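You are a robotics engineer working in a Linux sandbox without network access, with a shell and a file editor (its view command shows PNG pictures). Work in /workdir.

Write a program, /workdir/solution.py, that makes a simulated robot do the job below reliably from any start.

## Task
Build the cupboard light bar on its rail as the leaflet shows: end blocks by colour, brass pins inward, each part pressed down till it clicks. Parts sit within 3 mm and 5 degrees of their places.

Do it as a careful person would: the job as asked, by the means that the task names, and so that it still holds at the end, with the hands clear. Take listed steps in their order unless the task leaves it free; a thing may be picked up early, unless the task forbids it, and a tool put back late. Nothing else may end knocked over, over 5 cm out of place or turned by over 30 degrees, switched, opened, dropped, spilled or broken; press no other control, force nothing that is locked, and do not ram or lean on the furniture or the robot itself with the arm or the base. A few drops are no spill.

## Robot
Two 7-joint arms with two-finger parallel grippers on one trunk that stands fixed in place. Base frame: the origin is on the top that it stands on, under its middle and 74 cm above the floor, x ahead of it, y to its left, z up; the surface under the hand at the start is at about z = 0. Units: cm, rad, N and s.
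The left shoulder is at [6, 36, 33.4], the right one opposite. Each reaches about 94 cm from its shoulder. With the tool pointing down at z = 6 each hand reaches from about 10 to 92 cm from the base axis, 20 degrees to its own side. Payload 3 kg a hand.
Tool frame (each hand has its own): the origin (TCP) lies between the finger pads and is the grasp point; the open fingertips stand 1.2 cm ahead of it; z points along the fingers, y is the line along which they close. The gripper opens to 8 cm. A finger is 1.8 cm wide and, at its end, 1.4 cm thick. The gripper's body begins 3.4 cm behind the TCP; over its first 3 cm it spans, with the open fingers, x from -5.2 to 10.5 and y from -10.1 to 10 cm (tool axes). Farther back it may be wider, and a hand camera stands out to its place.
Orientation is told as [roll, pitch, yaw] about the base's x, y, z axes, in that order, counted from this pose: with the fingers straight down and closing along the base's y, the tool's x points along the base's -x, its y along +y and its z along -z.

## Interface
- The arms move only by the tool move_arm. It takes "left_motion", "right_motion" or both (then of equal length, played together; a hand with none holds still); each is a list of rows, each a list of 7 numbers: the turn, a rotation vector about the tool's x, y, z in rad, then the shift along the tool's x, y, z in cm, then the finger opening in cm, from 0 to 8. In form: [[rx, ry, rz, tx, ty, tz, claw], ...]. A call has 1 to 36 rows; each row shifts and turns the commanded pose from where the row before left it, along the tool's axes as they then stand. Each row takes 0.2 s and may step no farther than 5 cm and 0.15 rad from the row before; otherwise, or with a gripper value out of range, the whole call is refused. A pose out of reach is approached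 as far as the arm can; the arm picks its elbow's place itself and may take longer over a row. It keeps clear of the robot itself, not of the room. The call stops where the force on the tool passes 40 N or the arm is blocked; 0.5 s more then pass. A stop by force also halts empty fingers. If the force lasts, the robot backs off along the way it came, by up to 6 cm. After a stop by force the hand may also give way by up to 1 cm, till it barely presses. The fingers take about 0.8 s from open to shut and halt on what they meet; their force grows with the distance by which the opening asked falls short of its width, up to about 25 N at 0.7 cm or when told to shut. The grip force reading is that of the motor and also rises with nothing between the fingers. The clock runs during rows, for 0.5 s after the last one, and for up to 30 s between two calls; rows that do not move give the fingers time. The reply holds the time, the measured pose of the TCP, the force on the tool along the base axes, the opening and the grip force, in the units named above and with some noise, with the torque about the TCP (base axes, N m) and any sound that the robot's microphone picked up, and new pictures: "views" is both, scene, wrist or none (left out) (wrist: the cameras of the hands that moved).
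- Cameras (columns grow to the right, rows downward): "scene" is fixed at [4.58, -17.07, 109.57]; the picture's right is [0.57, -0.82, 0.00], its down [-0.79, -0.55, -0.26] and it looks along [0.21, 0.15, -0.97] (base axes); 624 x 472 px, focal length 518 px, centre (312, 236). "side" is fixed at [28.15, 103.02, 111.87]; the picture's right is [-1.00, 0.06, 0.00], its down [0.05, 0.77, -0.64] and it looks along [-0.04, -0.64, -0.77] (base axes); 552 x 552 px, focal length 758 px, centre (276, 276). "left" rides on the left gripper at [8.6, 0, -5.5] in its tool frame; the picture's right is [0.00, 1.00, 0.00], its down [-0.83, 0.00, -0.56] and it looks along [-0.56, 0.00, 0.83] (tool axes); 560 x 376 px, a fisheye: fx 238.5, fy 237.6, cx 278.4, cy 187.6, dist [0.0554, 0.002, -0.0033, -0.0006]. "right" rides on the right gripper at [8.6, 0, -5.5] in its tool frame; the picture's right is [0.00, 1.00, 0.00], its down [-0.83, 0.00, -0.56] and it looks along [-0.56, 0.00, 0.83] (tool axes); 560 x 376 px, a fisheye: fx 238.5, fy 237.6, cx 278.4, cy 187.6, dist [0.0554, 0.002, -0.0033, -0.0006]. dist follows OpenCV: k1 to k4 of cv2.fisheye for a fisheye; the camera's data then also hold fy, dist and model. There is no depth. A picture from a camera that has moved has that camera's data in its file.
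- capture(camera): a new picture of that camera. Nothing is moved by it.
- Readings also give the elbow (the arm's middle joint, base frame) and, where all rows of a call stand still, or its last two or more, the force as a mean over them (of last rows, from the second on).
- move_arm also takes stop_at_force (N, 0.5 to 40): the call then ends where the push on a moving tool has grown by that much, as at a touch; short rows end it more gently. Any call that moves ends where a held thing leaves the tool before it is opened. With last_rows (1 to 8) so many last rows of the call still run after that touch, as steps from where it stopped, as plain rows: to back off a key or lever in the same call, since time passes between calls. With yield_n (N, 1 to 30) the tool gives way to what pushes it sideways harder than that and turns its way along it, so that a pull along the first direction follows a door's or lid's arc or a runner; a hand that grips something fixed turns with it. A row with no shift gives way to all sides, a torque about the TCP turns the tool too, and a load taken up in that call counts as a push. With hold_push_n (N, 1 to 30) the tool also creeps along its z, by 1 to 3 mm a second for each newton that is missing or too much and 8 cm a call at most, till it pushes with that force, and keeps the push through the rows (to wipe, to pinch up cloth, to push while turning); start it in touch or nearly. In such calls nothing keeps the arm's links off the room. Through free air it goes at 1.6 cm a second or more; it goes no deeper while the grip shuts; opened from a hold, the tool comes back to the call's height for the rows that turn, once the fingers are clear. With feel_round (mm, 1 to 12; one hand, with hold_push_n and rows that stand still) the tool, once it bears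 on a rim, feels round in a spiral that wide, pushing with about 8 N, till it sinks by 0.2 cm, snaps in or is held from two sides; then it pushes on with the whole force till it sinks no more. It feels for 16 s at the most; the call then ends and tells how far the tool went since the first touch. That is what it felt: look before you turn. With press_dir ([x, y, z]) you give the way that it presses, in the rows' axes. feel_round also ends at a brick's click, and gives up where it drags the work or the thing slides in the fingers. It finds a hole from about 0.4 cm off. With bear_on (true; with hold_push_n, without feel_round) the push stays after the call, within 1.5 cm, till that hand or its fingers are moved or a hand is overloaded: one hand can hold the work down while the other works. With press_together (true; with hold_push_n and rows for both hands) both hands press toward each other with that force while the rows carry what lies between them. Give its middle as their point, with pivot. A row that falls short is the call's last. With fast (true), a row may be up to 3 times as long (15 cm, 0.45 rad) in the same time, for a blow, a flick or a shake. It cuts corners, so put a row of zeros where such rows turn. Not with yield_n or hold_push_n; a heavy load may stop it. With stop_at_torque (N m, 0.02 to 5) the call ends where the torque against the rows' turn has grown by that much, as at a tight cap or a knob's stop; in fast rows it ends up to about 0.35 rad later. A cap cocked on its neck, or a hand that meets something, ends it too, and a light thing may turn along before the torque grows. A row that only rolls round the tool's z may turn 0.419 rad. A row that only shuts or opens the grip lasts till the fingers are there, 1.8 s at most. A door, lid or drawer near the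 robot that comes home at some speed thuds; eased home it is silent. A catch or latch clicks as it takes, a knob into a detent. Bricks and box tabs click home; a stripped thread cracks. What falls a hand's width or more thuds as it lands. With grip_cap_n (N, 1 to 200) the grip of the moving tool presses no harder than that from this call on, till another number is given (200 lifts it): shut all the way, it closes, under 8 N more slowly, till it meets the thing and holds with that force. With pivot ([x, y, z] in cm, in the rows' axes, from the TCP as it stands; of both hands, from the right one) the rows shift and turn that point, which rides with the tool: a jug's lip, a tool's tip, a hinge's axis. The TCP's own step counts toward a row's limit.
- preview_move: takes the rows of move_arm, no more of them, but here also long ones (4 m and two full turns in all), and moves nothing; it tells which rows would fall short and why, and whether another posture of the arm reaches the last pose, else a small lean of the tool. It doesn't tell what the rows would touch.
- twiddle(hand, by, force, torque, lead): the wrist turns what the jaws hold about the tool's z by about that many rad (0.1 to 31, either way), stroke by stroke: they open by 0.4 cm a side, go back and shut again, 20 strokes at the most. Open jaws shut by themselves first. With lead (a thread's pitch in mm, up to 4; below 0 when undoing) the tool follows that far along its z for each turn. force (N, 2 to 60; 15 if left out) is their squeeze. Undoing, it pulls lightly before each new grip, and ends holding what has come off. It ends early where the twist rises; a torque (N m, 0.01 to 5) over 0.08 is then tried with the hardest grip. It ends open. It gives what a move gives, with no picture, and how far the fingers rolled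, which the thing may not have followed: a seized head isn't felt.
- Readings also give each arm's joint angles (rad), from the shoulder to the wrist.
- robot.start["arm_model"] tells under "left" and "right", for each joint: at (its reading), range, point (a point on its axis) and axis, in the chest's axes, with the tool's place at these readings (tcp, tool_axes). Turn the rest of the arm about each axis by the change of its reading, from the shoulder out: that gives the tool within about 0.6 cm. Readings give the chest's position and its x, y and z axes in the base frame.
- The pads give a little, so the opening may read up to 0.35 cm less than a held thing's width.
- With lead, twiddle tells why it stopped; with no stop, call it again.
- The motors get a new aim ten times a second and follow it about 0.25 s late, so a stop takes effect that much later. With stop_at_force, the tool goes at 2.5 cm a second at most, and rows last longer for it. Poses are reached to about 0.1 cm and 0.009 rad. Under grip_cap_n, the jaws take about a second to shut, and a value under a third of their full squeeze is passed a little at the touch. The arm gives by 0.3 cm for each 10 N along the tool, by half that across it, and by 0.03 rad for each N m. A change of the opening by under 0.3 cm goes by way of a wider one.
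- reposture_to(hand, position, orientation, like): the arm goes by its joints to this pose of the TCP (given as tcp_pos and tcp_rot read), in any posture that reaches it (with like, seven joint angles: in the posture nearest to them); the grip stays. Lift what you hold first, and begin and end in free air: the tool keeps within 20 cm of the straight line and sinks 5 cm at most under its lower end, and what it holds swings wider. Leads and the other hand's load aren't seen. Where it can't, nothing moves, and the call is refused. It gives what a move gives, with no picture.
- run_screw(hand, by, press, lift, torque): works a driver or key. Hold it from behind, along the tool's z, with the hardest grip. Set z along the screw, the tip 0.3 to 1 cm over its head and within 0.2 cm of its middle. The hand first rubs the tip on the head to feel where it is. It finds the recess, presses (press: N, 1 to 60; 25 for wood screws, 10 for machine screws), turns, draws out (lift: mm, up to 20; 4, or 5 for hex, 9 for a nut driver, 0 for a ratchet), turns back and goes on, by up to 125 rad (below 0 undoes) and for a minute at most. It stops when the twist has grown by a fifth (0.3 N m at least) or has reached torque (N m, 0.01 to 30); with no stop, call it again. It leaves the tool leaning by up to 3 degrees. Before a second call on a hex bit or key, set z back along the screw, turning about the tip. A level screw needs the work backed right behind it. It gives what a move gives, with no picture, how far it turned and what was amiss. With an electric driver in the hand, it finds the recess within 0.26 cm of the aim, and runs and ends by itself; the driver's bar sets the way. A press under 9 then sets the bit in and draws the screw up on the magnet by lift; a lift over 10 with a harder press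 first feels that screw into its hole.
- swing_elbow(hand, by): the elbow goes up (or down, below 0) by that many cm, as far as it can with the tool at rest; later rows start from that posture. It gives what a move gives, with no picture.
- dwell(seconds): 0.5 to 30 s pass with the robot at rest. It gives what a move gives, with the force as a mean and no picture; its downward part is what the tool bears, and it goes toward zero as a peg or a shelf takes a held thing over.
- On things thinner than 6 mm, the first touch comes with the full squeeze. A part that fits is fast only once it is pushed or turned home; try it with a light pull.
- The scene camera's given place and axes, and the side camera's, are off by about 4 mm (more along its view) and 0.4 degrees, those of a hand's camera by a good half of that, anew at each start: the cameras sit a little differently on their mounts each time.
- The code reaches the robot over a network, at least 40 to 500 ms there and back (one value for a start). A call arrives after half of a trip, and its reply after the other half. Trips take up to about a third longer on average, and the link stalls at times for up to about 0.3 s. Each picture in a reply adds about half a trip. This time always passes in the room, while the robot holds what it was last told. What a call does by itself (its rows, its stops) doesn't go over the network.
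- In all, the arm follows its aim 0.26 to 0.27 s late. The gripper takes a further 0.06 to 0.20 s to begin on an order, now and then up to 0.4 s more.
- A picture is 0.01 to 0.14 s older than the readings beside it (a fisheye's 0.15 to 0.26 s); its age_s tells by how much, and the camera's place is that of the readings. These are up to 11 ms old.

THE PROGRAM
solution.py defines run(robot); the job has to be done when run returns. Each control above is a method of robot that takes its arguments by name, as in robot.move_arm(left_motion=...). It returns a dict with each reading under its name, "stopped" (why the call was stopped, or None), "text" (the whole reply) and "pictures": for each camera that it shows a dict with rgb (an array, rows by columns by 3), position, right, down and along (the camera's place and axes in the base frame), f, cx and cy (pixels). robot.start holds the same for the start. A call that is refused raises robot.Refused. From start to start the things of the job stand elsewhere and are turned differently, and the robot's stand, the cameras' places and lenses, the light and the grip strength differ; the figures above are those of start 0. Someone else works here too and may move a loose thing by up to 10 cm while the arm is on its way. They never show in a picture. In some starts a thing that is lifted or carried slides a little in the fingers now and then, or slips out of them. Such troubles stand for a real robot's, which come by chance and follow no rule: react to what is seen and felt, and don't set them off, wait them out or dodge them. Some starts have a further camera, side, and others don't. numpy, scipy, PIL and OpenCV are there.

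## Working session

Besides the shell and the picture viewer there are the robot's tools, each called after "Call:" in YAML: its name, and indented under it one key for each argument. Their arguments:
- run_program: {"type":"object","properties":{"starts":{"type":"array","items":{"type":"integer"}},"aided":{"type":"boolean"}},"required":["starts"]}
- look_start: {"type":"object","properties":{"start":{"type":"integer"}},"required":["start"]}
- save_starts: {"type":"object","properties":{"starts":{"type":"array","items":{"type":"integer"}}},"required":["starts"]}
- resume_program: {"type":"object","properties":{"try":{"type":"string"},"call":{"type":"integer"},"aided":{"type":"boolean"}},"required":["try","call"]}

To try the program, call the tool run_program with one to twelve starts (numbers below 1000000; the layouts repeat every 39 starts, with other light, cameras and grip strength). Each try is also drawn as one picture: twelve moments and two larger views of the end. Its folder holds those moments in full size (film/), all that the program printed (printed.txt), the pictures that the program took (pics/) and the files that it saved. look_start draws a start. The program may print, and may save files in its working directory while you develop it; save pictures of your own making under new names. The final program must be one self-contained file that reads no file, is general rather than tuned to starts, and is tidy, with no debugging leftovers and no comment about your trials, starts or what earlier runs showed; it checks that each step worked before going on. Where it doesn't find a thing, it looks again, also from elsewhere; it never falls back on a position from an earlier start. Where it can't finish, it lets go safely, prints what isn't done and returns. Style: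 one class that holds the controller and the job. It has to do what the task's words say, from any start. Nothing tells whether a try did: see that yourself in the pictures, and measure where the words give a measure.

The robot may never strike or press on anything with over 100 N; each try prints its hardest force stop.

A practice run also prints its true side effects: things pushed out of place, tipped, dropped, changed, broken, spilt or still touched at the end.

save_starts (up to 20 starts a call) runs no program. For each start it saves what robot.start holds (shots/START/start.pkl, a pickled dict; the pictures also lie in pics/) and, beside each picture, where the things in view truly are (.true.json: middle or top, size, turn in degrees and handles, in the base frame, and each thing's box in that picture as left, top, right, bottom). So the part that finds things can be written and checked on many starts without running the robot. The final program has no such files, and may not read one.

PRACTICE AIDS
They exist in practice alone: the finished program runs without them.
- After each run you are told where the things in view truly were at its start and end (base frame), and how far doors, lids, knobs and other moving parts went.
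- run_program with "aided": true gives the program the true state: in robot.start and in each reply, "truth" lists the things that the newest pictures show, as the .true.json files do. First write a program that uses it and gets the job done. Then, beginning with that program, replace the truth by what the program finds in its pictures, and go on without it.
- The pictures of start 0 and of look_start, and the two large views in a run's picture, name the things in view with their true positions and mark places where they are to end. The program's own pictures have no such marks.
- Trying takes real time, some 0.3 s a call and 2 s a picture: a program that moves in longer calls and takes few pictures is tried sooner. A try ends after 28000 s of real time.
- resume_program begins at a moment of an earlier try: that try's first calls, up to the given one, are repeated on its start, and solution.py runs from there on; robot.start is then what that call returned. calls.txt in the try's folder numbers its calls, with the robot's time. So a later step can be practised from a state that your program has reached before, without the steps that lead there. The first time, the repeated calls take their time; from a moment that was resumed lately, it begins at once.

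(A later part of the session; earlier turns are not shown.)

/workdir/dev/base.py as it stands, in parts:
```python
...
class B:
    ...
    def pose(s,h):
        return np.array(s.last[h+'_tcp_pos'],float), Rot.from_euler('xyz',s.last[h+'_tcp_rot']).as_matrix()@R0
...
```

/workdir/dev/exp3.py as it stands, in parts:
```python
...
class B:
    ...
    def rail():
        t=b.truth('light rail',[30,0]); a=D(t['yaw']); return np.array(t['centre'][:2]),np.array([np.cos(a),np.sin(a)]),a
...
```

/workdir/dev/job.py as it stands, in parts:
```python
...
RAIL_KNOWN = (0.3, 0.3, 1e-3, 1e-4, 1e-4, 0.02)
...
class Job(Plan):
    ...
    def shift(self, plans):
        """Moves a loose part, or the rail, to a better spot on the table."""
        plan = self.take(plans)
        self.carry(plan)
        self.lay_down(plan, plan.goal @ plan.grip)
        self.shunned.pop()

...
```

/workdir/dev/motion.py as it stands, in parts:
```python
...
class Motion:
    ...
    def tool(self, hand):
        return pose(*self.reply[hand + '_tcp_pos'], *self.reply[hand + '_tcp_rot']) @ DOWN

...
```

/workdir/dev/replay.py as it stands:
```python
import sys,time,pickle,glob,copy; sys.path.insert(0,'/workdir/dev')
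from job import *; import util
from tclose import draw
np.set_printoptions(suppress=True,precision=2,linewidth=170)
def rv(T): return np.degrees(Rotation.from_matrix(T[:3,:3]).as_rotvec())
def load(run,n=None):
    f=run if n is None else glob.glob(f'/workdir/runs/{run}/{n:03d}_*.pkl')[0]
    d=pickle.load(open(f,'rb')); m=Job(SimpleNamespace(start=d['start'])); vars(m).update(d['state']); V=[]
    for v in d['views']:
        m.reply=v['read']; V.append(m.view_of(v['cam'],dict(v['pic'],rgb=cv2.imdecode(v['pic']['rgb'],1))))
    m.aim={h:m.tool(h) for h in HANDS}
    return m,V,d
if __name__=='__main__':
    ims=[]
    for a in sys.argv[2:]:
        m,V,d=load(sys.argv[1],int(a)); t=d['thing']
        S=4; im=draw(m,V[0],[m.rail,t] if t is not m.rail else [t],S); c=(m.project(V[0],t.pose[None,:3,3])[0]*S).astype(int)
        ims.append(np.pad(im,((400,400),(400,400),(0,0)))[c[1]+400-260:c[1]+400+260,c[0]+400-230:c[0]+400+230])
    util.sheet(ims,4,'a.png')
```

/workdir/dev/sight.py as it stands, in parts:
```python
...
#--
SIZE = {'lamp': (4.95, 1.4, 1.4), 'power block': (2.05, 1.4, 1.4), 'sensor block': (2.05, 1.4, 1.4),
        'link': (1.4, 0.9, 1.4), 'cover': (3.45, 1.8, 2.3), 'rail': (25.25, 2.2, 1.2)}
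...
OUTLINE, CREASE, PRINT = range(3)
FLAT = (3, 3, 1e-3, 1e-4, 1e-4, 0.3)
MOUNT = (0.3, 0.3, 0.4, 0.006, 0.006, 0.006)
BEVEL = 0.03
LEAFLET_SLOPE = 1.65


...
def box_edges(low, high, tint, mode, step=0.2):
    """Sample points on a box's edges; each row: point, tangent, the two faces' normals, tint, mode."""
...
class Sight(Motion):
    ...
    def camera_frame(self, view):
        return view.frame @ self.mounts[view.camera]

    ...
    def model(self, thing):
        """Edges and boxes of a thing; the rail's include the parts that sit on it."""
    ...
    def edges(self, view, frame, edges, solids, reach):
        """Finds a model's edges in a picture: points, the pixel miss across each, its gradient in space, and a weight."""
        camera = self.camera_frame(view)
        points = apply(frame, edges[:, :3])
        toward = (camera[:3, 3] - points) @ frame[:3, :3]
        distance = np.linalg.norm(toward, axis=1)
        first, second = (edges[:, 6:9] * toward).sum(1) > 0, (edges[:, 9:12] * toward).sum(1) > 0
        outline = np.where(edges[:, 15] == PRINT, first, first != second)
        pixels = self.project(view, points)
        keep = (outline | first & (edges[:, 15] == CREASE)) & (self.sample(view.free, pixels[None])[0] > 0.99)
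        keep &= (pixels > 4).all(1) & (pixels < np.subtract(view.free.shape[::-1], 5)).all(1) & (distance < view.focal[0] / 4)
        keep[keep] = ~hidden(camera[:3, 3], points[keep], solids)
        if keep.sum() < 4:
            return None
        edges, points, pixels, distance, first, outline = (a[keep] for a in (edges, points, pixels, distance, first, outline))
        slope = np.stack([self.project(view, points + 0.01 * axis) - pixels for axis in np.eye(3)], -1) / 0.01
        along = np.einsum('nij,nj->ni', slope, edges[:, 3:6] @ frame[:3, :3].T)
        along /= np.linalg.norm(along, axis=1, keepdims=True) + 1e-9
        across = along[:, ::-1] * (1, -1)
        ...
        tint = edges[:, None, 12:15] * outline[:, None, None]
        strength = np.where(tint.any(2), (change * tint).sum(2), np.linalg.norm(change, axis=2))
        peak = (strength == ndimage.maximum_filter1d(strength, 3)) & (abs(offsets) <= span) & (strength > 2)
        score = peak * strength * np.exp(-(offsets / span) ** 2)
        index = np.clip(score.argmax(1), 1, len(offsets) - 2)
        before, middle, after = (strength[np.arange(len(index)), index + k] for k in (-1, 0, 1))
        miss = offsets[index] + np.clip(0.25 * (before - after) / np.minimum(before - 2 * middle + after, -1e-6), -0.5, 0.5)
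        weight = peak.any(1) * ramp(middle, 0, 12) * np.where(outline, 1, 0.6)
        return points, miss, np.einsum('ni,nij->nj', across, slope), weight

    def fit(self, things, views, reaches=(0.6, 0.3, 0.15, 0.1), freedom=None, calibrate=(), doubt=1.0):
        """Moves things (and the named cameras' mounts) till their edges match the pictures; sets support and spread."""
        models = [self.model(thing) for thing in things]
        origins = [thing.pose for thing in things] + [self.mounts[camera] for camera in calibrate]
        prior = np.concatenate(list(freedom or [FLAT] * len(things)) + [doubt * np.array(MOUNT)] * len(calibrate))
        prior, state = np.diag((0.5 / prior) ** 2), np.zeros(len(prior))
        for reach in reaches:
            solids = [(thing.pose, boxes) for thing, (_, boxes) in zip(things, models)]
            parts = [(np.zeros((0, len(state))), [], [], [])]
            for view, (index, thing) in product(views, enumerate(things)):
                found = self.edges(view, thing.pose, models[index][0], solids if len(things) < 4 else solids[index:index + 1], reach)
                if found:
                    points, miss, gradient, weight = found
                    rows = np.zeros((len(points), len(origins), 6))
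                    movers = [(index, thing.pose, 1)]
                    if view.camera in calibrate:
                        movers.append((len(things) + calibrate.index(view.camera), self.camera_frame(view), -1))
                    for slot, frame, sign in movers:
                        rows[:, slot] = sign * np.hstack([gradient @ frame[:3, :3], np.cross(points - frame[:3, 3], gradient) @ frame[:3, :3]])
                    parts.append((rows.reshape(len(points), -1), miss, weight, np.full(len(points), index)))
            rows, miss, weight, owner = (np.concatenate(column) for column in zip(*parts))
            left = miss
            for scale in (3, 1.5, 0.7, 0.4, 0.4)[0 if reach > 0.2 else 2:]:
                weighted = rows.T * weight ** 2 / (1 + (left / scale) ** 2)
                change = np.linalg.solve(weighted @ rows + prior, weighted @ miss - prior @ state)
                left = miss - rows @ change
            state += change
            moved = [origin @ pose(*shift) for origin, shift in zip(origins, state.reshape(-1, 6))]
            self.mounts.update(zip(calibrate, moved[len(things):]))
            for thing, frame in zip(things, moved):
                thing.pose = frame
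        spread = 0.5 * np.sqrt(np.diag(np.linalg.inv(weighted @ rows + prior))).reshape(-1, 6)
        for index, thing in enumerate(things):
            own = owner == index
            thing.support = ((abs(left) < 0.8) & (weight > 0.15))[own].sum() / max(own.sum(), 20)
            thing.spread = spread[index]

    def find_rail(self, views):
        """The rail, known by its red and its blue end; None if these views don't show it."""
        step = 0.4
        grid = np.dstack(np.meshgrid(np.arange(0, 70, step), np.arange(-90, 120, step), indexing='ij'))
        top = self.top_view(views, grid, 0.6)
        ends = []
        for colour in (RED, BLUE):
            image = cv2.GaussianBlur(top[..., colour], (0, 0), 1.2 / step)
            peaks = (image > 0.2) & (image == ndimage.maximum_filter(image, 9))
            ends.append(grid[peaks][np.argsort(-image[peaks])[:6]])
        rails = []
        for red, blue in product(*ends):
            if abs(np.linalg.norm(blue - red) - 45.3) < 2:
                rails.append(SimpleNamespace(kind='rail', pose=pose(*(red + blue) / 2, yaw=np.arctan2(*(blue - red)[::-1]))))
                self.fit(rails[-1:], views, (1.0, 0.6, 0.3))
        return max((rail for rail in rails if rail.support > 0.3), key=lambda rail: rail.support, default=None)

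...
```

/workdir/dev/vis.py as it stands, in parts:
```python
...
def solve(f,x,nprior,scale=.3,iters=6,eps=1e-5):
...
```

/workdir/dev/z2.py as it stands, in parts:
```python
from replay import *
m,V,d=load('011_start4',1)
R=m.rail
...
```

View /workdir/dev/a.png

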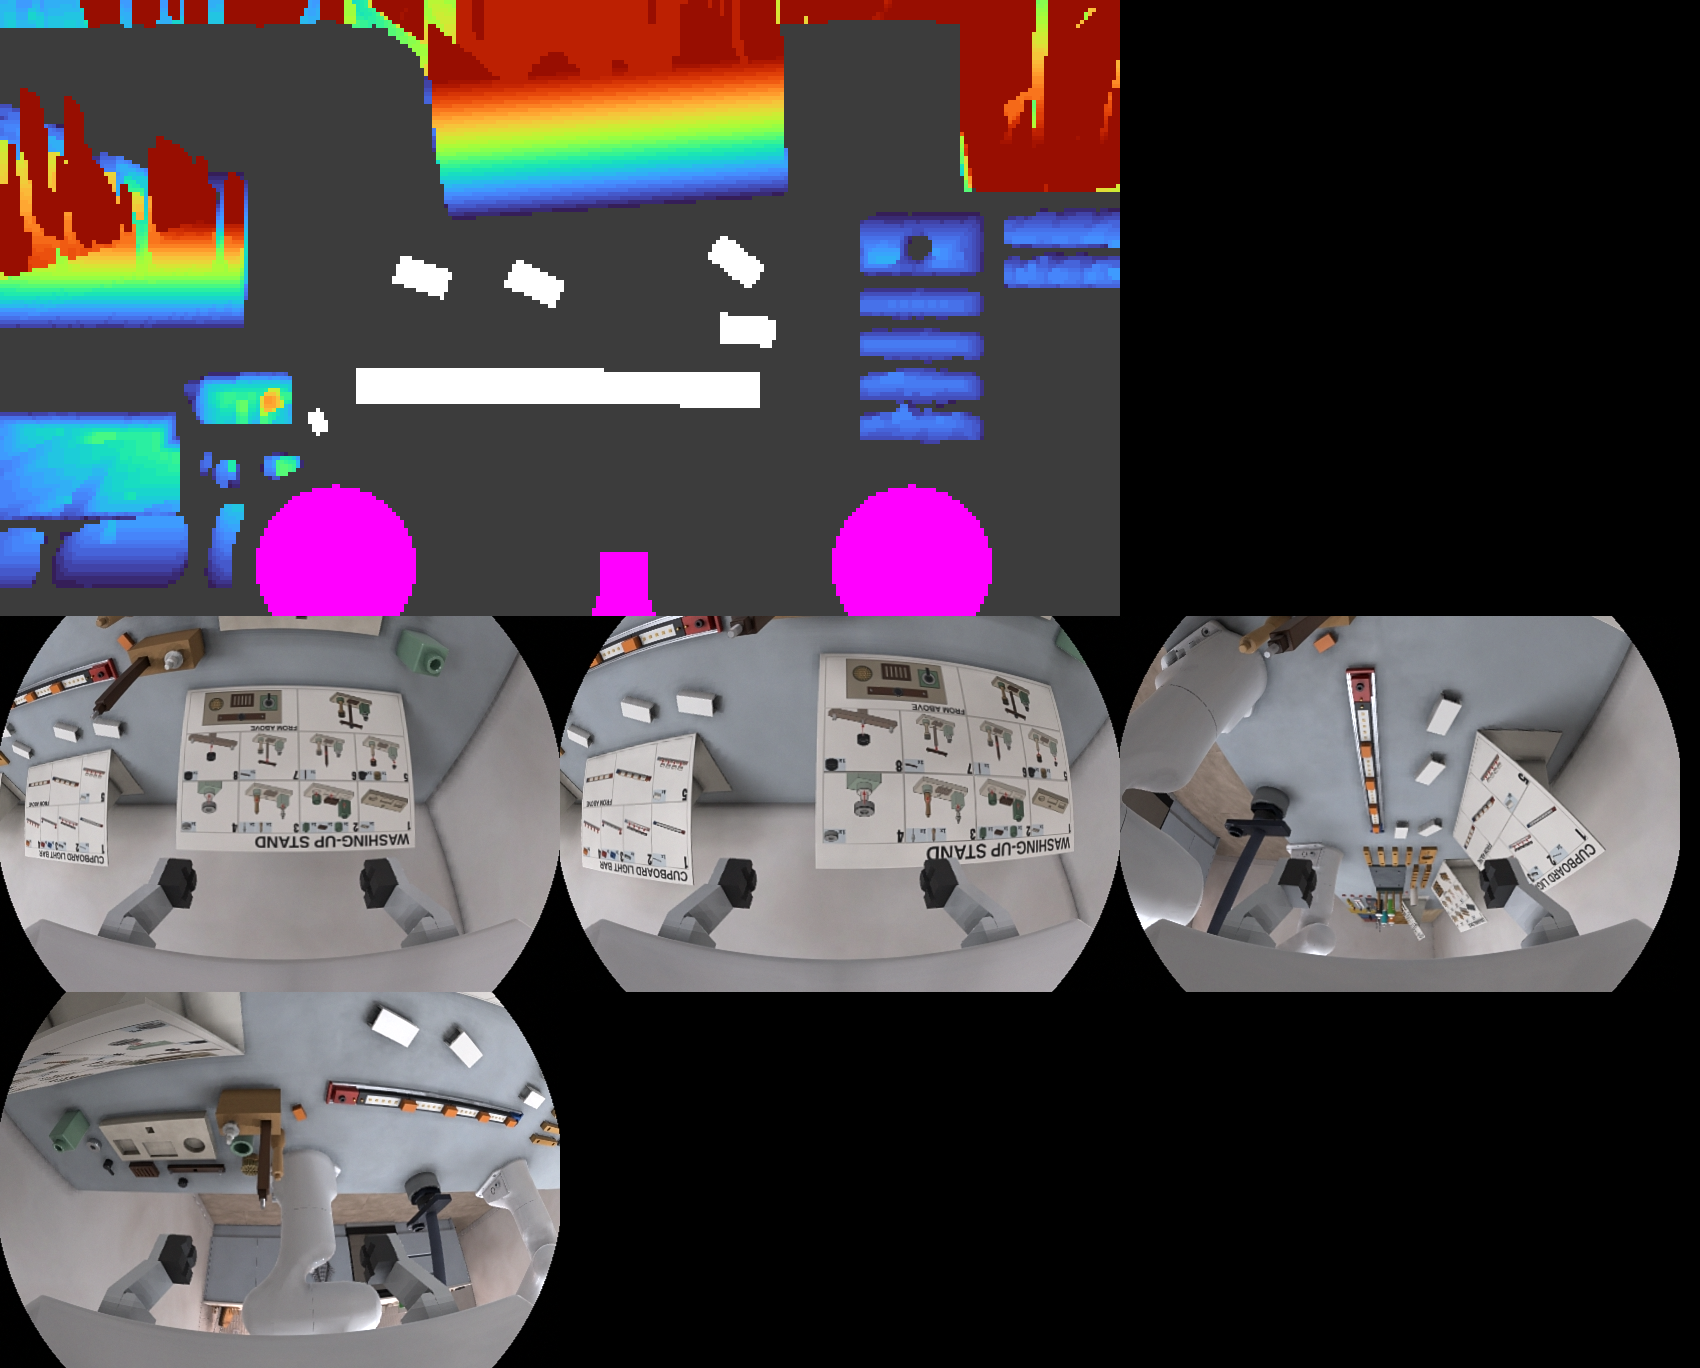

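```bash
cd /workdir/runs/011_start21; sed -n '131,$p' printed.txt | cut -c1-190
```

```text
  press 25 [-0.05 -0.02  0.09] CLICK [-1.3, 1.6, 3.3]
  944 SEATED link 8
944 plan link [ 48.8 -12.2] -> [28.7 -4.7  1.9] left cost 7.7 grip [0. 0. 2.] [ 0.   -0.2   3.14] q [ 1.3  0.7 -0.4  2.   0.4  0.4  0.2]
  pre #55 sup 1.00 [-0.01  0.02] -1.0
  meas #56 rail 0.86 [ 0.07 -0.04] -0.00 su 0.08 | part 0.74 [ 0.18 -0.05  0.07] [-0.2 -0. ] loose [0.25 0.12] -0.7 | mount [-0.01 -0.03 -0.01] [ 0.09 -0.1  -0.1 ]
  meas #57 rail 0.87 [-0.01  0.  ] 0.00 su 0.08 | part 0.90 [ 0.21 -0.04  0.05] [-0.3 -0. ] loose [0.27 0.1 ] -0.9 | mount [-0.01 -0.02 -0.01] [ 0.12 -0.08 -0.08]
  before None [-0.01 -0.    0.97]  [-0.4, -0.2, -0.7]
  press 12 [-0.01 -0.02  0.64]  [0.0, 0.6, 0.6]
  press 25 [-0.06 -0.03  0.01] CLICK [0.7, -0.6, 1.4]
  978 SEATED link 9
978 plan link [40.7 39.9] -> [28.7 15.2  1.9] left cost 9.1 grip [0.  0.  2.1] [0.   0.5  3.14] q [ 0.2  0.2 -0.1  2.6 -0.5  0.8 -0.4]
  pre #58 sup 1.00 [-0.07  0.02] -0.0
  meas #59 rail 0.80 [0.08 0.01] -0.01 su 0.09 | part 0.65 [0.19 0.01 0.65] [17.8 -0.1] loose [0.19 0.65] 17.8 | mount [0.01 0.   0.01] [-0.02 -0.05 -0.01]
Setback: the link has slid in the fingers.
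  998 at left (array([28.79, 15.04,  6.27]), 1.72)
1075 survey #60 views 14 found 7 kept 6 seated 9 wall 75.0 rail [28.69  5.21] -90.1 sup 0.82 goal False cpu 219
1075 plan link [40.7 40. ] -> [36.  25.2  0. ] left cost 7.7 grip [-0. -0.  2.] [ 0.   -0.2  -1.57] q [ 1.3  0.4 -1.   2.8  1.4  0.1 -0.3]
  1107 no route [[30.  49.9 55.1]
 [40.7 40.   7.5]] 2.66047043800354
1107 plan link [40.7 40. ] -> [36.  25.2  0. ] left cost 7.8 grip [-0. -0.  2.] [ 0.   -0.2  -1.57] q [ 1.   0.2 -0.8  2.9  1.1  0.  -0.1]
  1107 no route [[30.  49.9 55.1]
 [40.7 40.   7.5]] 2.661287260055542
1107 plan link [40.7 40. ] -> [36.  25.2  0. ] left cost 8.1 grip [-0. -0.  2.] [ 0.   -0.2  -1.57] q [ 1.2  0.3 -0.9  2.8  1.3  0.1 -0.3]
  1107 no route [[30.  49.9 55.1]
 [40.7 40.   7.5]] 2.662489128112793
1107 plan link [40.7 40. ] -> [36.  25.2  0. ] left cost 8.3 grip [-0.  -0.   1.8] [ 0.    0.   -1.57] q [ 0.7  0.1 -0.7  2.9  0.4  0.2  0.3]
  pre #61 sup 0.99 [ 0.08 -0.02] 0.3
1135 plan link [36.  25.2] -> [28.7 15.2  1.9] left cost 2.5 grip [0.  0.  1.8] [0.   0.   3.14] q [ 2.   0.4 -1.3  2.9  1.2  0.5 -1.3]
  pre #62 sup 1.00 [-0.07  0.06] -0.1
  meas #63 rail 0.92 [ 0.05 -0.04] -0.10 su 0.08 | part 0.62 [ 0.12 -0.08  0.04] [-0.1  0. ] loose [0.21 0.13] -1.4 | mount [-0.02 -0.04  0.02] [ 0.02 -0.05 -0.03]
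  meas #64 rail 0.97 [ 0. -0.] -0.01 su 0.08 | part 0.69 [ 0.1  -0.06  0.02] [-0.1  0. ] loose [0.21 0.13] -1.7 | mount [-0.01 -0.05  0.01] [ 0.05 -0.05 -0.03]
  before None [-0.03 -0.02  1.04]  [-0.7, 1.1, 0.2]
  press 12 [-0.14 -0.13  0.05] CLICK [-1.6, 1.1, 2.6]
  1172 SEATED link 10
1172 plan link [52.3 36.1] -> [36.  25.2  0. ] left cost 5.6 grip [0. 0. 2.] [ 0.    0.25 -1.57] q [ 0.2  0.3 -0.2  2.4 -0.3  0.6 -0.8]
  1172 no route [[28.5 15.2  9.1]
 [52.3 36.1  7.5]] 3.5
1172 plan link [52.3 36.1] -> [36.  25.2  0. ] left cost 5.9 grip [0. 0. 2.] [ 0.    0.25 -1.57] q [ 0.4  0.3 -0.3  2.4 -0.2  0.5 -0.9]
  pre #65 sup 1.00 [-0.02 -0.05] -0.4
1204 plan link [36.  25.3] -> [28.7 25.2  1.9] left cost 5.5 grip [-0.  0.  2.] [0.   0.25 3.14] q [-1.2  0.3  1.2  2.8 -1.8  0.3 -1.4]
  1204 no route [[36.  25.4  7.7]
 [36.  25.3  7.5]] 3.5
1204 plan link [36.  25.3] -> [28.7 25.2  1.9] left cost 5.5 grip [-0.   0.   1.8] [0.   0.   3.14] q [-1.3  0.5  1.3  2.8 -1.2  0.5 -2. ]
  1219 preview fails
1219 plan link [36.  25.3] -> [28.7 25.2  1.9] left cost 5.5 grip [-0.   0.   1.8] [0. 0. 0.] q [ 2.   0.5 -1.3  2.8  1.2  0.5 -0.5]
  1219 no route [[36.  25.4  7.4]
 [36.  25.3  7.3]] 3.5
1219 plan link [36.  25.3] -> [28.7 25.2  1.9] left cost 5.6 grip [-0.  0.  2.] [0.   0.25 0.  ] q [-1.3  0.7  1.3  2.7 -0.9  0.8  1. ]
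  pre #66 sup 1.00 [0.13 0.14] 0.2
  meas #67 rail 0.57 [ 0.12 -0.17] 0.01 su 0.09 | part 0.80 [-0.14  0.06  0.18] [-1.9 -0. ] loose [-0.14  0.18] -1.9 | mount [-0.04 -0.01 -0.01] [-0.01 -0.02 -0.01]
  meas #68 rail 0.47 [-0.05  0.18] 0.13 su 0.09 | part 0.71 [-0.32 -0.09  0.46] [-2.4  0. ] loose [-0.32  0.46] -2.4 | mount [0.06 0.01 0.02] [0.01 0.01 0.01]
  before None [0.04 0.01 1.26]  [-0.2, -0.6, 0.1]
  press 12 [0.01 0.   1.19]  [0.5, -0.3, 1.9]
  meas #69 rail 0.55 [-0.05 -0.18] -0.17 su 0.08 | part 0.71 [-0.11  0.1   0.02] [-0.1 -0. ] loose [-0.14  0.1 ] -0.5 | mount [-0.02 -0.02  0.03] [ 0.04 -0.04 -0.01]
  before None [ 0.   -0.03  1.04]  [0.8, 0.2, -0.3]
  press 12 [ 0.03 -0.01  0.61]  [-0.4, -0.5, -0.3]
  press 25 [-0.07  0.04  0.02] CLICK [0.9, 0.6, -2.8]
  1263 SEATED link 11
1263 plan cover [42.9 -8.8] -> [28.4 -9.9  0.5] left cost 1.5 grip [ 0.  -0.   2.2] [0.   0.   3.14] q [ 0.8  0.5  0.1  2.1 -0.1  0.5 -1.3]
  1263 no route [[28.3 25.1  9.5]
 [42.9 -8.8  7.7]] 3.5
1263 plan cover [42.9 -8.8] -> [28.5  0.1  0.5] left cost 1.6 grip [ 0.  -0.   2.2] [0.   0.   3.14] q [ 0.8  0.5  0.1  2.1 -0.1  0.5 -1.3]
  1263 no route [[28.3 25.1  9.5]
 [42.9 -8.8  7.7]] 3.5
1263 plan cover [42.9 -8.8] -> [28.5 10.1  0.5] left cost 2.0 grip [ 0.  -0.   2.2] [0.   0.   3.14] q [ 0.7  0.5  0.1  2.1 -0.1  0.5 -1.3]
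  1263 no route [[28.3 25.1  9.5]
 [42.9 -8.8  7.7]] 3.5
1263 plan cover [42.9 -8.8] -> [28.4 -9.9  0.5] left cost 2.3 grip [ 0.  -0.   2.2] [ 0.  0. -0.] q [ 1.4  0.6 -0.5  2.1  0.5  0.6  1.4]
  1263 no route [[28.3 25.1  9.5]
 [42.9 -8.8  7.7]] 3.5
1263 plan cover [42.9 -8.8] -> [28.5  0.1  0.5] left cost 2.3 grip [ 0.  -0.   2.2] [ 0.  0. -0.] q [ 1.4  0.6 -0.5  2.1  0.5  0.6  1.4]
  1263 no route [[28.3 25.1  9.5]
 [42.9 -8.8  7.7]] 3.5
1263 plan cover [42.9 -8.8] -> [28.4 -9.9  0.5] left cost 2.4 grip [ 0.  -0.   2.2] [0.   0.   3.14] q [ 0.9  0.5  0.   2.1 -0.   0.5 -1.4]
  1263 no route [[28.3 25.1  9.5]
 [42.9 -8.8  7.7]] 3.5
Setback: there is no way to the next part.
  1263 at left (array([28.3 , 25.05,  9.47]), 2.61)
  1263 no route [[28.3 25.1  9.5]
 [30.  50.  55. ]] 3.5
  1267 REPLY ["left hand out of reach, approached as far as the arm can: row 1 (row 1: the arm would meet the robot's body; short by 3.7 cm and 0.0 rad)", "left joints allow a turn about the
1329 survey #70 views 14 found 5 kept 4 seated 11 wall 75.0 rail [28.6   5.21] -89.9 sup 0.82 goal False cpu 263
1329 plan cover [42.9 -8.8] -> [28.6 -9.8  0.5] right cost 1.5 grip [0.  0.  2.2] [-0.  0.  0.] q [ 0.8  0.3 -0.2  2.5  0.1  0.3 -0.3]
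  pre #71 sup 0.85 [-0.03  0.06] -0.2
  meas #72 rail 0.69 [-0.01 -0.08] -0.05 su 0.08 | part 0.95 [ 0.   -0.03 -0.05] [-0.2 -0.3] loose [ 0.01 -0.06] -0.3 | mount [ 0.01  0.02 -0.04] [0.08 0.09 0.03]
  meas #73 rail 0.63 [-0.02  0.02] -0.02 su 0.08 | part 0.90 [ 0.01 -0.02 -0.01] [-0.4 -0.3] loose [ 0.02 -0.01] -0.5 | mount [ 0.01  0.01 -0.01] [-0.02  0.07  0.01]
  before None [ 0.07 -0.02  1.58]  [0.2, -0.3, -0.5]
  press 12 [-0.11  0.01 -0.04] CLICK [-0.3, -0.2, -0.3]
  1384 SEATED cover 12
1384 plan cover [42.5  1.1] -> [28.5  0.2  0.5] right cost 2.0 grip [0.  0.  2.2] [-0.  0. -0.] q [ 0.9  0.4 -0.1  2.3  0.1  0.4 -0.4]
  pre #74 sup 0.84 [-0.03  0.05] -0.2
  meas #75 rail 0.93 [-0.13 -0.02] 0.01 su 0.09 | part 0.72 [ 0.14 -0.   -0.2 ] [-2.  -0.3] loose [ 0.14 -0.2 ] -2.0 | mount [ 0.   -0.03  0.04] [-0.02  0.07  0.02]
  meas #76 rail 0.86 [0.   0.01] -0.05 su 0.08 | part 0.64 [ 0.03  0.01 -0.05] [-0.  -0.1] loose [ 0.02 -0.06] -0.4 | mount [-0.    0.01 -0.01] [-0.06  0.1   0.06]
  before None [-0.03  0.01  1.66]  [0.4, -1.2, -0.9]
  press 12 [ 0.05 -0.1  -0.02] CLICK [0.9, -0.1, 0.6]
  1416 SEATED cover 13
1416 plan cover [44.9 13.8] -> [28.5 10.4  0.5] right cost 6.0 grip [-1.   0.   2.4] [ 0.  -0.2 -0. ] q [ 0.9  0.6  0.   2.1  0.   0.3 -0.1]
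  pre #77 sup 0.88 [-0.03  0.04] -0.3
  meas #78 rail 0.91 [ 0.08 -0.06] -0.03 su 0.08 | part 0.87 [-0.08 -0.03 -0.03] [ 0.2 -0.3] loose [-0.04 -0.14] -1.9 | mount [0.01 0.   0.03] [ 0.06  0.03 -0.01]
  meas #79 rail 0.75 [ 0.02 -0.01] 0.01 su 0.08 | part 0.90 [-0.15  0.   -0.  ] [ 0.2 -0.3] loose [-0.12 -0.11] -1.9 | mount [-0.    0.03 -0.03] [0.11 0.05 0.01]
  before None [-0.01 -0.03  1.61]  [0.0, 0.3, 0.6]
  press 12 [0.05 0.06 0.04] CLICK [0.1, -0.1, 0.2]
  1448 SEATED cover 14
1448 plan cover [46.7 23.1] -> [38.  21.3  0. ] left cost 4.1 grip [0.  0.  2.2] [ 0.    0.   -1.57] q [ 0.3  0.2  0.   2.6 -0.   0.3  0. ]
  pre #80 sup 0.82 [ 0.02 -0.03] -0.5
1479 plan cover [38.1 21.3] -> [28.5 20.3  0.5] left cost 3.5 grip [0.  0.  2.2] [0.   0.   3.14] q [-1.   0.3  1.2  2.8 -0.9  0.4 -0.5]
  1488 preview fails
1488 plan cover [38.1 21.3] -> [28.5 20.3  0.5] left cost 3.7 grip [0.  0.  2.2] [0. 0. 0.] q [ 1.9  0.3 -1.2  2.8  1.   0.4  1.3]
  1488 no route [[38.  21.1  7.6]
 [38.1 21.3  7.7]] 3.5
1488 plan cover [38.1 21.3] -> [28.5 20.3  0.5] left cost 3.9 grip [0.  0.  2.2] [0.   0.   3.14] q [-1.1  0.5  1.3  2.8 -1.2  0.6 -0.3]
  1492 preview fails
1492 plan cover [38.1 21.3] -> [28.5 20.3  0.5] left cost 3.9 grip [0.  0.  2.2] [0.   0.   3.14] q [ 2.   0.5 -1.3  2.8  1.2  0.6 -2. ]
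  1492 no route [[38.2 21.3  7.6]
 [38.1 21.3  7.7]] 3.5
1492 plan cover [38.1 21.3] -> [28.5 20.3  0.5] left cost 4.1 grip [0.  0.  2.4] [ 0.   -0.2   3.14] q [ 0.9  0.1 -0.3  2.8  1.   0.2 -2. ]
  pre #81 sup 0.93 [-0.03  0.03] -0.0
  meas #82 rail 0.86 [0.01 0.1 ] -0.19 su 0.10 | part 0.95 [-0.75  0.02 -0.33] [1.8 0.4] loose [-0.75 -0.33] 1.8 | mount [ 0.01 -0.1   0.12] [-0.13 -0.06 -0.01]
  meas #83 rail 0.77 [-0.04  0.01] 0.04 su 0.09 | part 0.94 [-0.71  0.03 -0.35] [2.3 0.4] loose [-0.71 -0.35] 2.3 | mount [ 0.02 -0.07  0.09] [-0.1  -0.01  0.04]
  before None [-0.    0.06  1.6 ]  [-0.5, 0.5, -1.6]
  press 12 [ 0.01 -0.02  0.36]  [-1.7, -0.7, 3.0]
  press 25 [-0.11 -0.02  0.06]  [-1.8, -0.2, 4.6]
  meas #84 rail 0.68 [-0.14  0.07] -0.30 su 0.10 | part 0.81 [-0.55  0.03 -0.26] [-2.7  0.8] loose [-0.55 -0.26] -2.7 | mount [ 0.01 -0.05  0.11] [-0.01 -0.13 -0.03]
  before None [ 0.01 -0.02  1.72]  [0.2, 0.0, 0.6]
  press 12 [0.02 0.01 0.49]  [1.6, 0.1, 1.7]
  press 25 [ 0.07 -0.01  0.15]  [-0.7, -0.9, 2.6]
  meas #85 rail 0.89 [0.14 0.02] 0.07 su 0.08 | part 0.37 [ 0.03 -0.05 -0.06] [ 0.1 -0. ] loose [0.   0.11] 0.8 | mount [-0.02 -0.09  0.13] [-0.12  0.02  0.02]
Setback: the cover has slid in the fingers.
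  1543 at left (array([28.78, 21.01,  4.58]), 3.54)
1618 survey #86 views 14 found 2 kept 1 seated 14 wall 75.0 rail [28.72  5.3 ] -90.4 sup 0.79 goal False cpu 300
1618 plan cover [38.3 20.9] -> [28.8 20.3  0.5] right cost 2.6 grip [-0.   0.   2.2] [-0.  0.  0.] q [ 1.1  0.7 -0.   1.8  0.   0.7 -0.5]
  pre #87 sup 0.87 [0.09 0.03] -0.3
  meas #88 rail 0.88 [-0.07 -0.09] -0.07 su 0.08 | part 0.63 [ 0.01  0.   -0.07] [-0.  -0.1] loose [-0.   -0.13] 0.5 | mount [-0.   -0.03  0.07] [-0.08  0.02  0.  ]
  meas #89 rail 0.80 [ 0.01 -0.01] 0.01 su 0.08 | part 0.66 [-0.01 -0.01 -0.04] [-0.  -0.1] loose [-0.01 -0.05] -0.2 | mount [ 0.   -0.02  0.05] [0.04 0.05 0.02]
  before None [ 0.02 -0.01  1.65]  [0.2, -0.2, -0.6]
  press 12 [ 0.02 -0.02 -0.01] CLICK [-0.1, 0.7, 0.1]
  1670 SEATED cover 15
The light bar is built.
```

```bash
cd /workdir/dev; OMP_NUM_THREADS=1 python replay.py 011_start21 81 82 83 84 85 88 68 69
```

```text
(no output)
```

View /workdir/dev/a.png

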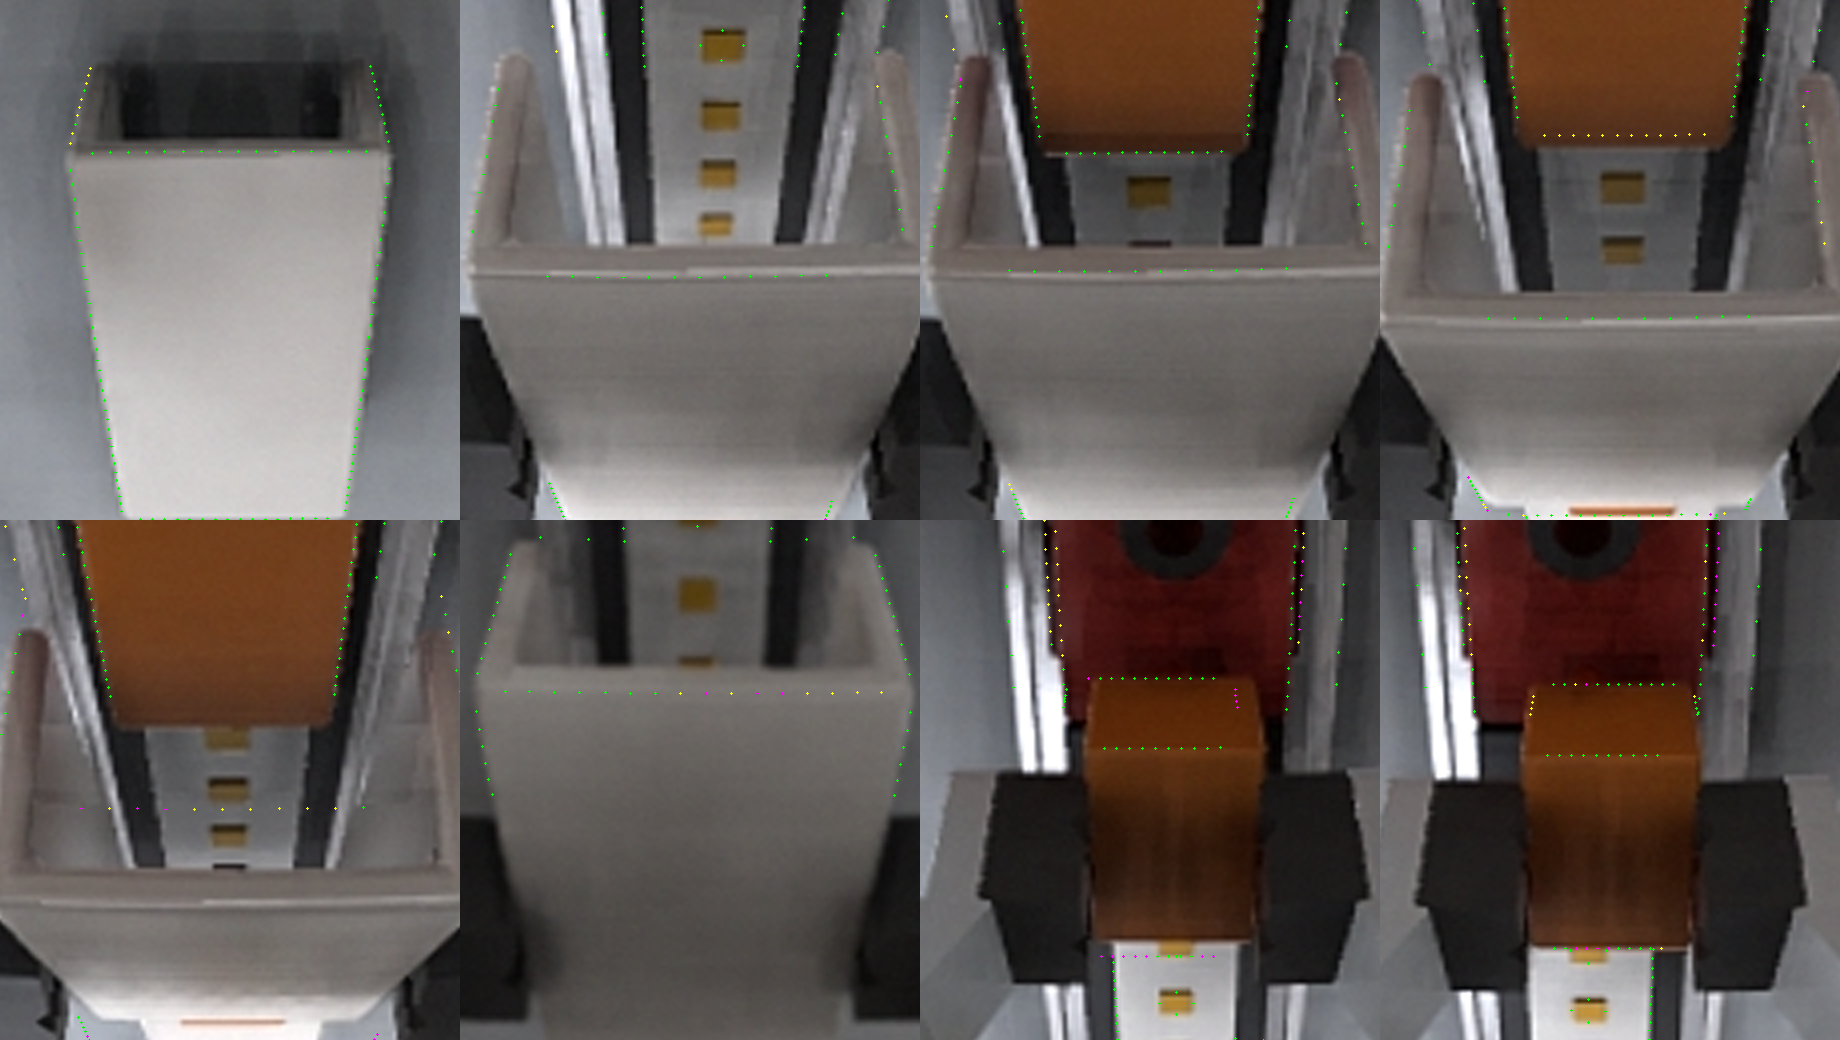

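```bash
cd /workdir/dev; cat > z3.py <<'E'
from replay import *
import sight,job
D=[]
for run in('011_start21','011_start4'):
    for f in sorted(glob.glob(f'/workdir/runs/{run}/*_meas.pkl')):
        d=pickle.load(open(f,'rb'))
        if d['thing'].kind in sys.argv[1:]:
            key=(run,tuple(d['held'][:3,3].round(4)))
            if sum(k[0]==key for k in D)<2: D.append((key,f[-12:-9],*load(f)))
def trial(shape,free=(0.6, 0.1, 0.02, 0.004, 0.004, 0.006)):
    out=[]
    for key,n,m,V,d in D:
        t=d['thing']; h=V[0].camera; m.shapes=dict(m.shapes); m.shapes[t.kind]=(shape(t.kind),m.shapes[t.kind][1])
        m.rail.pose=d['rail0']; m.mounts[h]=d['mount']; P=t.pose=m.tool(h)@d['held']
        m.fit([m.rail,t],V,(.4,.2,.1,.1),[RAIL_KNOWN,free],(h,),.3)
        H=np.linalg.inv(P)@t.pose; s=np.sign((np.linalg.inv(P)@m.camera_frame(V[0]))[0,3])
        out.append((H[0,3]*s,H[1,3]*s,t.support,m.rail.support))
    return np.array(out)
print([ (n,V[0].camera[0]) for _,n,m,V,d in D])
for bev,mode in((.03,CREASE),(.03,OUTLINE),(.0,OUTLINE),(.06,OUTLINE)):
    def shape(kind):
        l,w,h=np.subtract(SIZE[kind],bev)
        return box_edges((-l,-w,bev),(l,w,h),{'link':'orange','power block':'red','sensor block':'blue'}[kind],mode,.12)
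    o=trial(shape); print(bev,mode,'\n',o.T)
E
OMP_NUM_THREADS=1 python z3.py link
```

```text
[('028', 'l'), ('029', 'l'), ('033', 'r'), ('034', 'r'), ('043', 'r'), ('044', 'r'), ('053', 'l'), ('054', 'l'), ('056', 'l'), ('057', 'l'), ('059', 'l'), ('063', 'l'), ('064', 'l'), ('067', 'l'), ('068', 'l'), ('023', 'l'), ('024', 'l'), ('026', 'l'), ('027', 'l'), ('036', 'l'), ('037', 'l'), ('039', 'l'), ('040', 'l'), ('042', 'l'), ('043', 'l')]
0.03 1 
 [[ 0.1   0.07 -0.04 -0.07  0.04  0.01  0.17  0.14  0.07  0.11  0.06  0.06  0.04  0.05  0.08  0.02  0.07  0.08  0.07  0.03  0.08  0.02  0.03  0.01  0.02]
 [-0.03 -0.04  0.02 -0.03 -0.01 -0.03 -0.05 -0.04 -0.03 -0.02 -0.06 -0.06 -0.04 -0.06  0.12 -0.04 -0.03 -0.04 -0.03 -0.04 -0.04 -0.04 -0.05 -0.01 -0.01]
 [ 0.95  0.95  0.71  0.65  0.69  0.63  0.97  0.82  0.67  0.82  0.59  0.62  0.69  0.67  0.78  0.88  0.92  0.82  0.79  0.62  0.8   0.94  0.93  0.79  0.74]
 [ 0.92  0.89  0.93  0.96  0.9   0.93  0.83  0.8   0.86  0.87  0.8   0.92  0.97  0.57  0.48  0.96  0.94  0.8   0.84  0.85  0.84  0.68  0.64  0.86  0.87]]
0.03 0 
 [[ 0.1   0.07 -0.03 -0.06  0.05  0.02  0.16  0.13  0.07  0.1   0.07  0.06  0.04  0.05  0.07  0.02  0.07  0.08  0.07  0.03  0.08  0.01  0.03  0.01  0.01]
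 [-0.03 -0.04  0.02 -0.03 -0.01 -0.03 -0.05 -0.04 -0.03 -0.02 -0.06 -0.06 -0.04 -0.06  0.12 -0.04 -0.03 -0.04 -0.03 -0.04 -0.04 -0.04 -0.05 -0.01 -0.01]
 [ 0.93  0.93  0.92  0.82  0.88  0.8   0.97  0.86  0.55  0.76  0.72  0.85  0.93  0.9   0.71  1.    0.9   1.    1.    0.78  1.    0.93  0.9   0.85  0.71]
 [ 0.92  0.89  0.93  0.96  0.9   0.93  0.82  0.8   0.85  0.87  0.8   0.92  0.97  0.57  0.48  0.96  0.94  0.8   0.88  0.85  0.83  0.68  0.64  0.86  0.87]]
0.0 0 
 [[ 0.02 -0.01 -0.11 -0.12 -0.04 -0.04  0.02 -0.01 -0.05 -0.    0.02 -0.03 -0.03 -0.01  0.09 -0.08 -0.01 -0.03 -0.   -0.1  -0.05 -0.04 -0.04 -0.04 -0.04]
 [-0.04 -0.05  0.02 -0.01 -0.01 -0.02 -0.05 -0.04 -0.03 -0.03 -0.06 -0.06 -0.05 -0.06  0.1  -0.04 -0.03 -0.05 -0.03 -0.04 -0.04 -0.04 -0.05 -0.02 -0.02]
 [ 0.62  0.62  0.74  0.7   0.75  0.7   0.97  0.97  0.68  0.77  0.76  0.63  0.61  0.74  0.36  0.75  0.71  1.    1.    0.79  0.98  0.93  0.73  0.67  0.74]
 [ 0.92  0.89  0.89  0.95  0.89  0.93  0.78  0.81  0.85  0.83  0.8   0.88  0.93  0.56  0.47  0.95  0.95  0.81  0.83  0.85  0.83  0.68  0.65  0.86  0.86]]
0.06 0 
 [[ 0.17  0.13  0.02 -0.02  0.1   0.06  0.21  0.19  0.15  0.17  0.1   0.1   0.09 -0.04 -0.01  0.07  0.11  0.08  0.1   0.09  0.14  0.05  0.06  0.04  0.04]
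 [-0.01 -0.02 -0.   -0.05 -0.03 -0.05 -0.03 -0.01 -0.01 -0.   -0.04 -0.04 -0.02 -0.02 -0.   -0.02 -0.   -0.02 -0.06 -0.02 -0.02 -0.01 -0.02 -0.05 -0.05]
 [ 0.5   0.48  0.51  0.5   0.5   0.5   0.46  0.46  0.43  0.46  0.43  0.5   0.5   0.38  0.35  0.5   0.51  0.5   0.5   0.45  0.5   0.5   0.49  0.45  0.47]
 [ 0.93  0.9   0.83  0.87  0.83  0.82  0.82  0.8   0.85  0.81  0.8   0.89  0.95  0.55  0.46  0.96  0.95  0.74  0.83  0.8   0.81  0.66  0.64  0.86  0.86]]
```

```bash
cd /workdir/dev; python - <<'E'
s=open('sight.py').read()
s=s.replace('''        """Finds a model's edges in a picture: points, the pixel miss across each, its gradient in space, and a weight."""''','''        """Finds a model's edges in a picture: points, the pixel miss across each, its gradient in space, a weight,
        and whether it is on the outline."""''')
s=s.replace("return points, miss, np.einsum('ni,nij->nj', across, slope), weight","return points, miss, np.einsum('ni,nij->nj', across, slope), weight, outline & (edges[:, 15] != PRINT)")
s=s.replace("(distance < view.focal[0] / 4)","(distance < view.focal[0] / 3)")
old=s[s.index("    def fit(self"):s.index("    def find_rail")]
new='''    def fit(self, things, views, reaches=(0.6, 0.3, 0.15, 0.1), freedom=None, calibrate=(), doubt=1.0):
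        """Moves things (and the named cameras' mounts) till their edges match the pictures, and sets their support.
        Each has a seventh unknown: by how many pixels blur and rounded edges make it look smaller."""
        models = [self.model(thing) for thing in things]
        origins = [thing.pose for thing in things] + [self.mounts[camera] for camera in calibrate]
        prior = np.array(list(freedom or [FLAT] * len(things)) + [doubt * np.array(MOUNT)] * len(calibrate))
        prior = np.diag((0.5 / np.c_[prior, np.full(len(prior), SHRINK)].ravel()) ** 2)
        state = np.zeros((len(origins), 7))
        for reach in reaches:
            solids = [(thing.pose, boxes) for thing, (_, boxes) in zip(things, models)]
            parts = [(np.zeros((0, state.size)), [], [], [])]
            for view, (index, thing) in product(views, enumerate(things)):
                found = self.edges(view, thing.pose, models[index][0], solids if len(things) < 4 else solids[index:index + 1], reach)
                if found:
                    points, miss, gradient, weight, outline = found
                    rows = np.zeros((len(points), *state.shape))
                    rows[:, index, 6] = outline
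                    movers = [(index, thing.pose, 1)]
                    if view.camera in calibrate:
                        movers.append((len(things) + calibrate.index(view.camera), self.camera_frame(view), -1))
                    for slot, frame, sign in movers:
                        rows[:, slot, :6] = sign * np.hstack([gradient @ frame[:3, :3], np.cross(points - frame[:3, 3], gradient) @ frame[:3, :3]])
                    parts.append((rows.reshape(len(points), -1), miss, weight, np.full(len(points), index)))
            rows, miss, weight, owner = (np.concatenate(column) for column in zip(*parts))
            left = miss
            for scale in (3, 1.5, 1, 0.7, 0.5)[0 if reach > 0.2 else 1:]:
                weighted = rows.T * weight ** 2 / (1 + (left / scale) ** 2)
                change = np.linalg.solve(weighted @ rows + prior, weighted @ miss - prior @ state.ravel())
                left = miss - rows @ change
            state[:, :6] += change.reshape(state.shape)[:, :6]
            moved = [origin @ pose(*shift[:6]) for origin, shift in zip(origins, state)]
            self.mounts.update(zip(calibrate, moved[len(things):]))
            for thing, frame in zip(things, moved):
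                thing.pose = frame
        for index, thing in enumerate(things):
            own = owner == index
            thing.support = ((abs(left) < 0.8) & (weight > 0.15))[own].sum() / max(own.sum(), 20)

'''
s=s.replace(old,new).replace("BEVEL = 0.03\n","BEVEL = 0.03\nSHRINK = 0.2\n")
open('sight.py','w').write(s)
E
OMP_NUM_THREADS=1 python z3.py link
```

```text
[('028', 'l'), ('029', 'l'), ('033', 'r'), ('034', 'r'), ('043', 'r'), ('044', 'r'), ('053', 'l'), ('054', 'l'), ('056', 'l'), ('057', 'l'), ('059', 'l'), ('063', 'l'), ('064', 'l'), ('067', 'l'), ('068', 'l'), ('023', 'l'), ('024', 'l'), ('026', 'l'), ('027', 'l'), ('036', 'l'), ('037', 'l'), ('039', 'l'), ('040', 'l'), ('042', 'l'), ('043', 'l')]
0.03 1 
 [[ 0.08  0.06 -0.07 -0.08  0.01  0.    0.1   0.08  0.03  0.09  0.03  0.03  0.02  0.03  0.08 -0.02  0.04  0.01  0.03 -0.04  0.04 -0.    0.01 -0.01 -0.01]
 [-0.04 -0.04  0.02 -0.02 -0.01 -0.02 -0.05 -0.04 -0.03 -0.03 -0.06 -0.06 -0.04 -0.06  0.12 -0.04 -0.03 -0.04 -0.03 -0.04 -0.04 -0.04 -0.05 -0.02 -0.02]
 [ 1.    1.    0.77  0.79  0.8   0.76  0.97  0.97  0.74  0.92  0.66  0.62  0.68  0.74  0.78  1.    0.92  1.    1.    0.72  0.8   0.94  0.94  0.9   0.68]
 [ 0.92  0.95  0.92  0.97  0.92  0.94  0.82  0.82  0.88  0.89  0.79  0.9   0.94  0.58  0.48  0.95  0.97  0.77  0.84  0.86  0.85  0.68  0.64  0.87  0.86]]
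0.03 0 
 [[ 0.08  0.06 -0.06 -0.07  0.02  0.01  0.1   0.08  0.03  0.08  0.03  0.03  0.03  0.03  0.07 -0.01  0.05  0.02  0.04 -0.04  0.04 -0.01  0.    0.   -0.02]
 [-0.04 -0.04  0.02 -0.02 -0.01 -0.03 -0.05 -0.04 -0.03 -0.03 -0.06 -0.06 -0.04 -0.06  0.12 -0.04 -0.03 -0.04 -0.03 -0.04 -0.04 -0.04 -0.05 -0.02 -0.02]
 [ 1.    1.    0.92  0.97  1.    0.95  0.97  0.97  0.66  0.9   0.75  0.85  0.93  0.9   0.71  1.    0.9   1.    1.    0.78  1.    0.93  0.93  0.88  0.88]
 [ 0.92  0.95  0.92  0.97  0.91  0.94  0.83  0.82  0.87  0.89  0.79  0.89  0.94  0.58  0.48  0.95  0.97  0.77  0.88  0.86  0.84  0.67  0.64  0.86  0.86]]
0.0 0 
 [[ 0.03  0.01 -0.12 -0.11 -0.04 -0.03  0.01  0.   -0.03  0.03 -0.01 -0.02 -0.02 -0.01  0.05 -0.05  0.    0.    0.03 -0.1  -0.02 -0.02 -0.03 -0.02 -0.06]
 [-0.04 -0.04  0.02 -0.02 -0.01 -0.02 -0.05 -0.04 -0.03 -0.03 -0.06 -0.06 -0.05 -0.06  0.11 -0.04 -0.03 -0.05 -0.03 -0.04 -0.04 -0.04 -0.05 -0.02 -0.02]
 [ 1.    1.    0.77  0.75  0.82  0.75  0.97  0.97  0.68  0.94  0.83  0.72  0.97  0.77  0.61  1.    0.79  1.    1.    0.79  1.    0.93  0.93  0.76  0.74]
 [ 0.92  0.95  0.89  0.95  0.88  0.93  0.82  0.81  0.86  0.86  0.78  0.87  0.93  0.56  0.47  0.94  0.97  0.81  0.84  0.85  0.83  0.68  0.66  0.86  0.86]]
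0.06 0 
 [[ 0.13  0.1  -0.02 -0.05  0.06  0.03  0.18  0.15  0.08  0.12  0.08  0.08  0.08  0.06 -0.02  0.02  0.08  0.04  0.06  0.04  0.09 -0.    0.03  0.02  0.01]
 [-0.03 -0.03  0.01 -0.03 -0.01 -0.03 -0.05 -0.03 -0.02 -0.02 -0.04 -0.05 -0.03 -0.06 -0.   -0.04 -0.03 -0.04 -0.03 -0.04 -0.04 -0.04 -0.05 -0.02 -0.01]
 [ 0.92  0.92  0.72  0.72  0.92  0.79  0.93  0.96  0.39  0.75  0.43  0.5   0.5   0.74  0.35  1.    0.89  1.    1.    0.66  1.    0.95  0.95  0.85  0.63]
 [ 0.92  0.96  0.92  0.95  0.88  0.92  0.82  0.83  0.87  0.86  0.79  0.87  0.96  0.57  0.47  0.95  0.97  0.73  0.85  0.85  0.83  0.67  0.63  0.87  0.86]]
```

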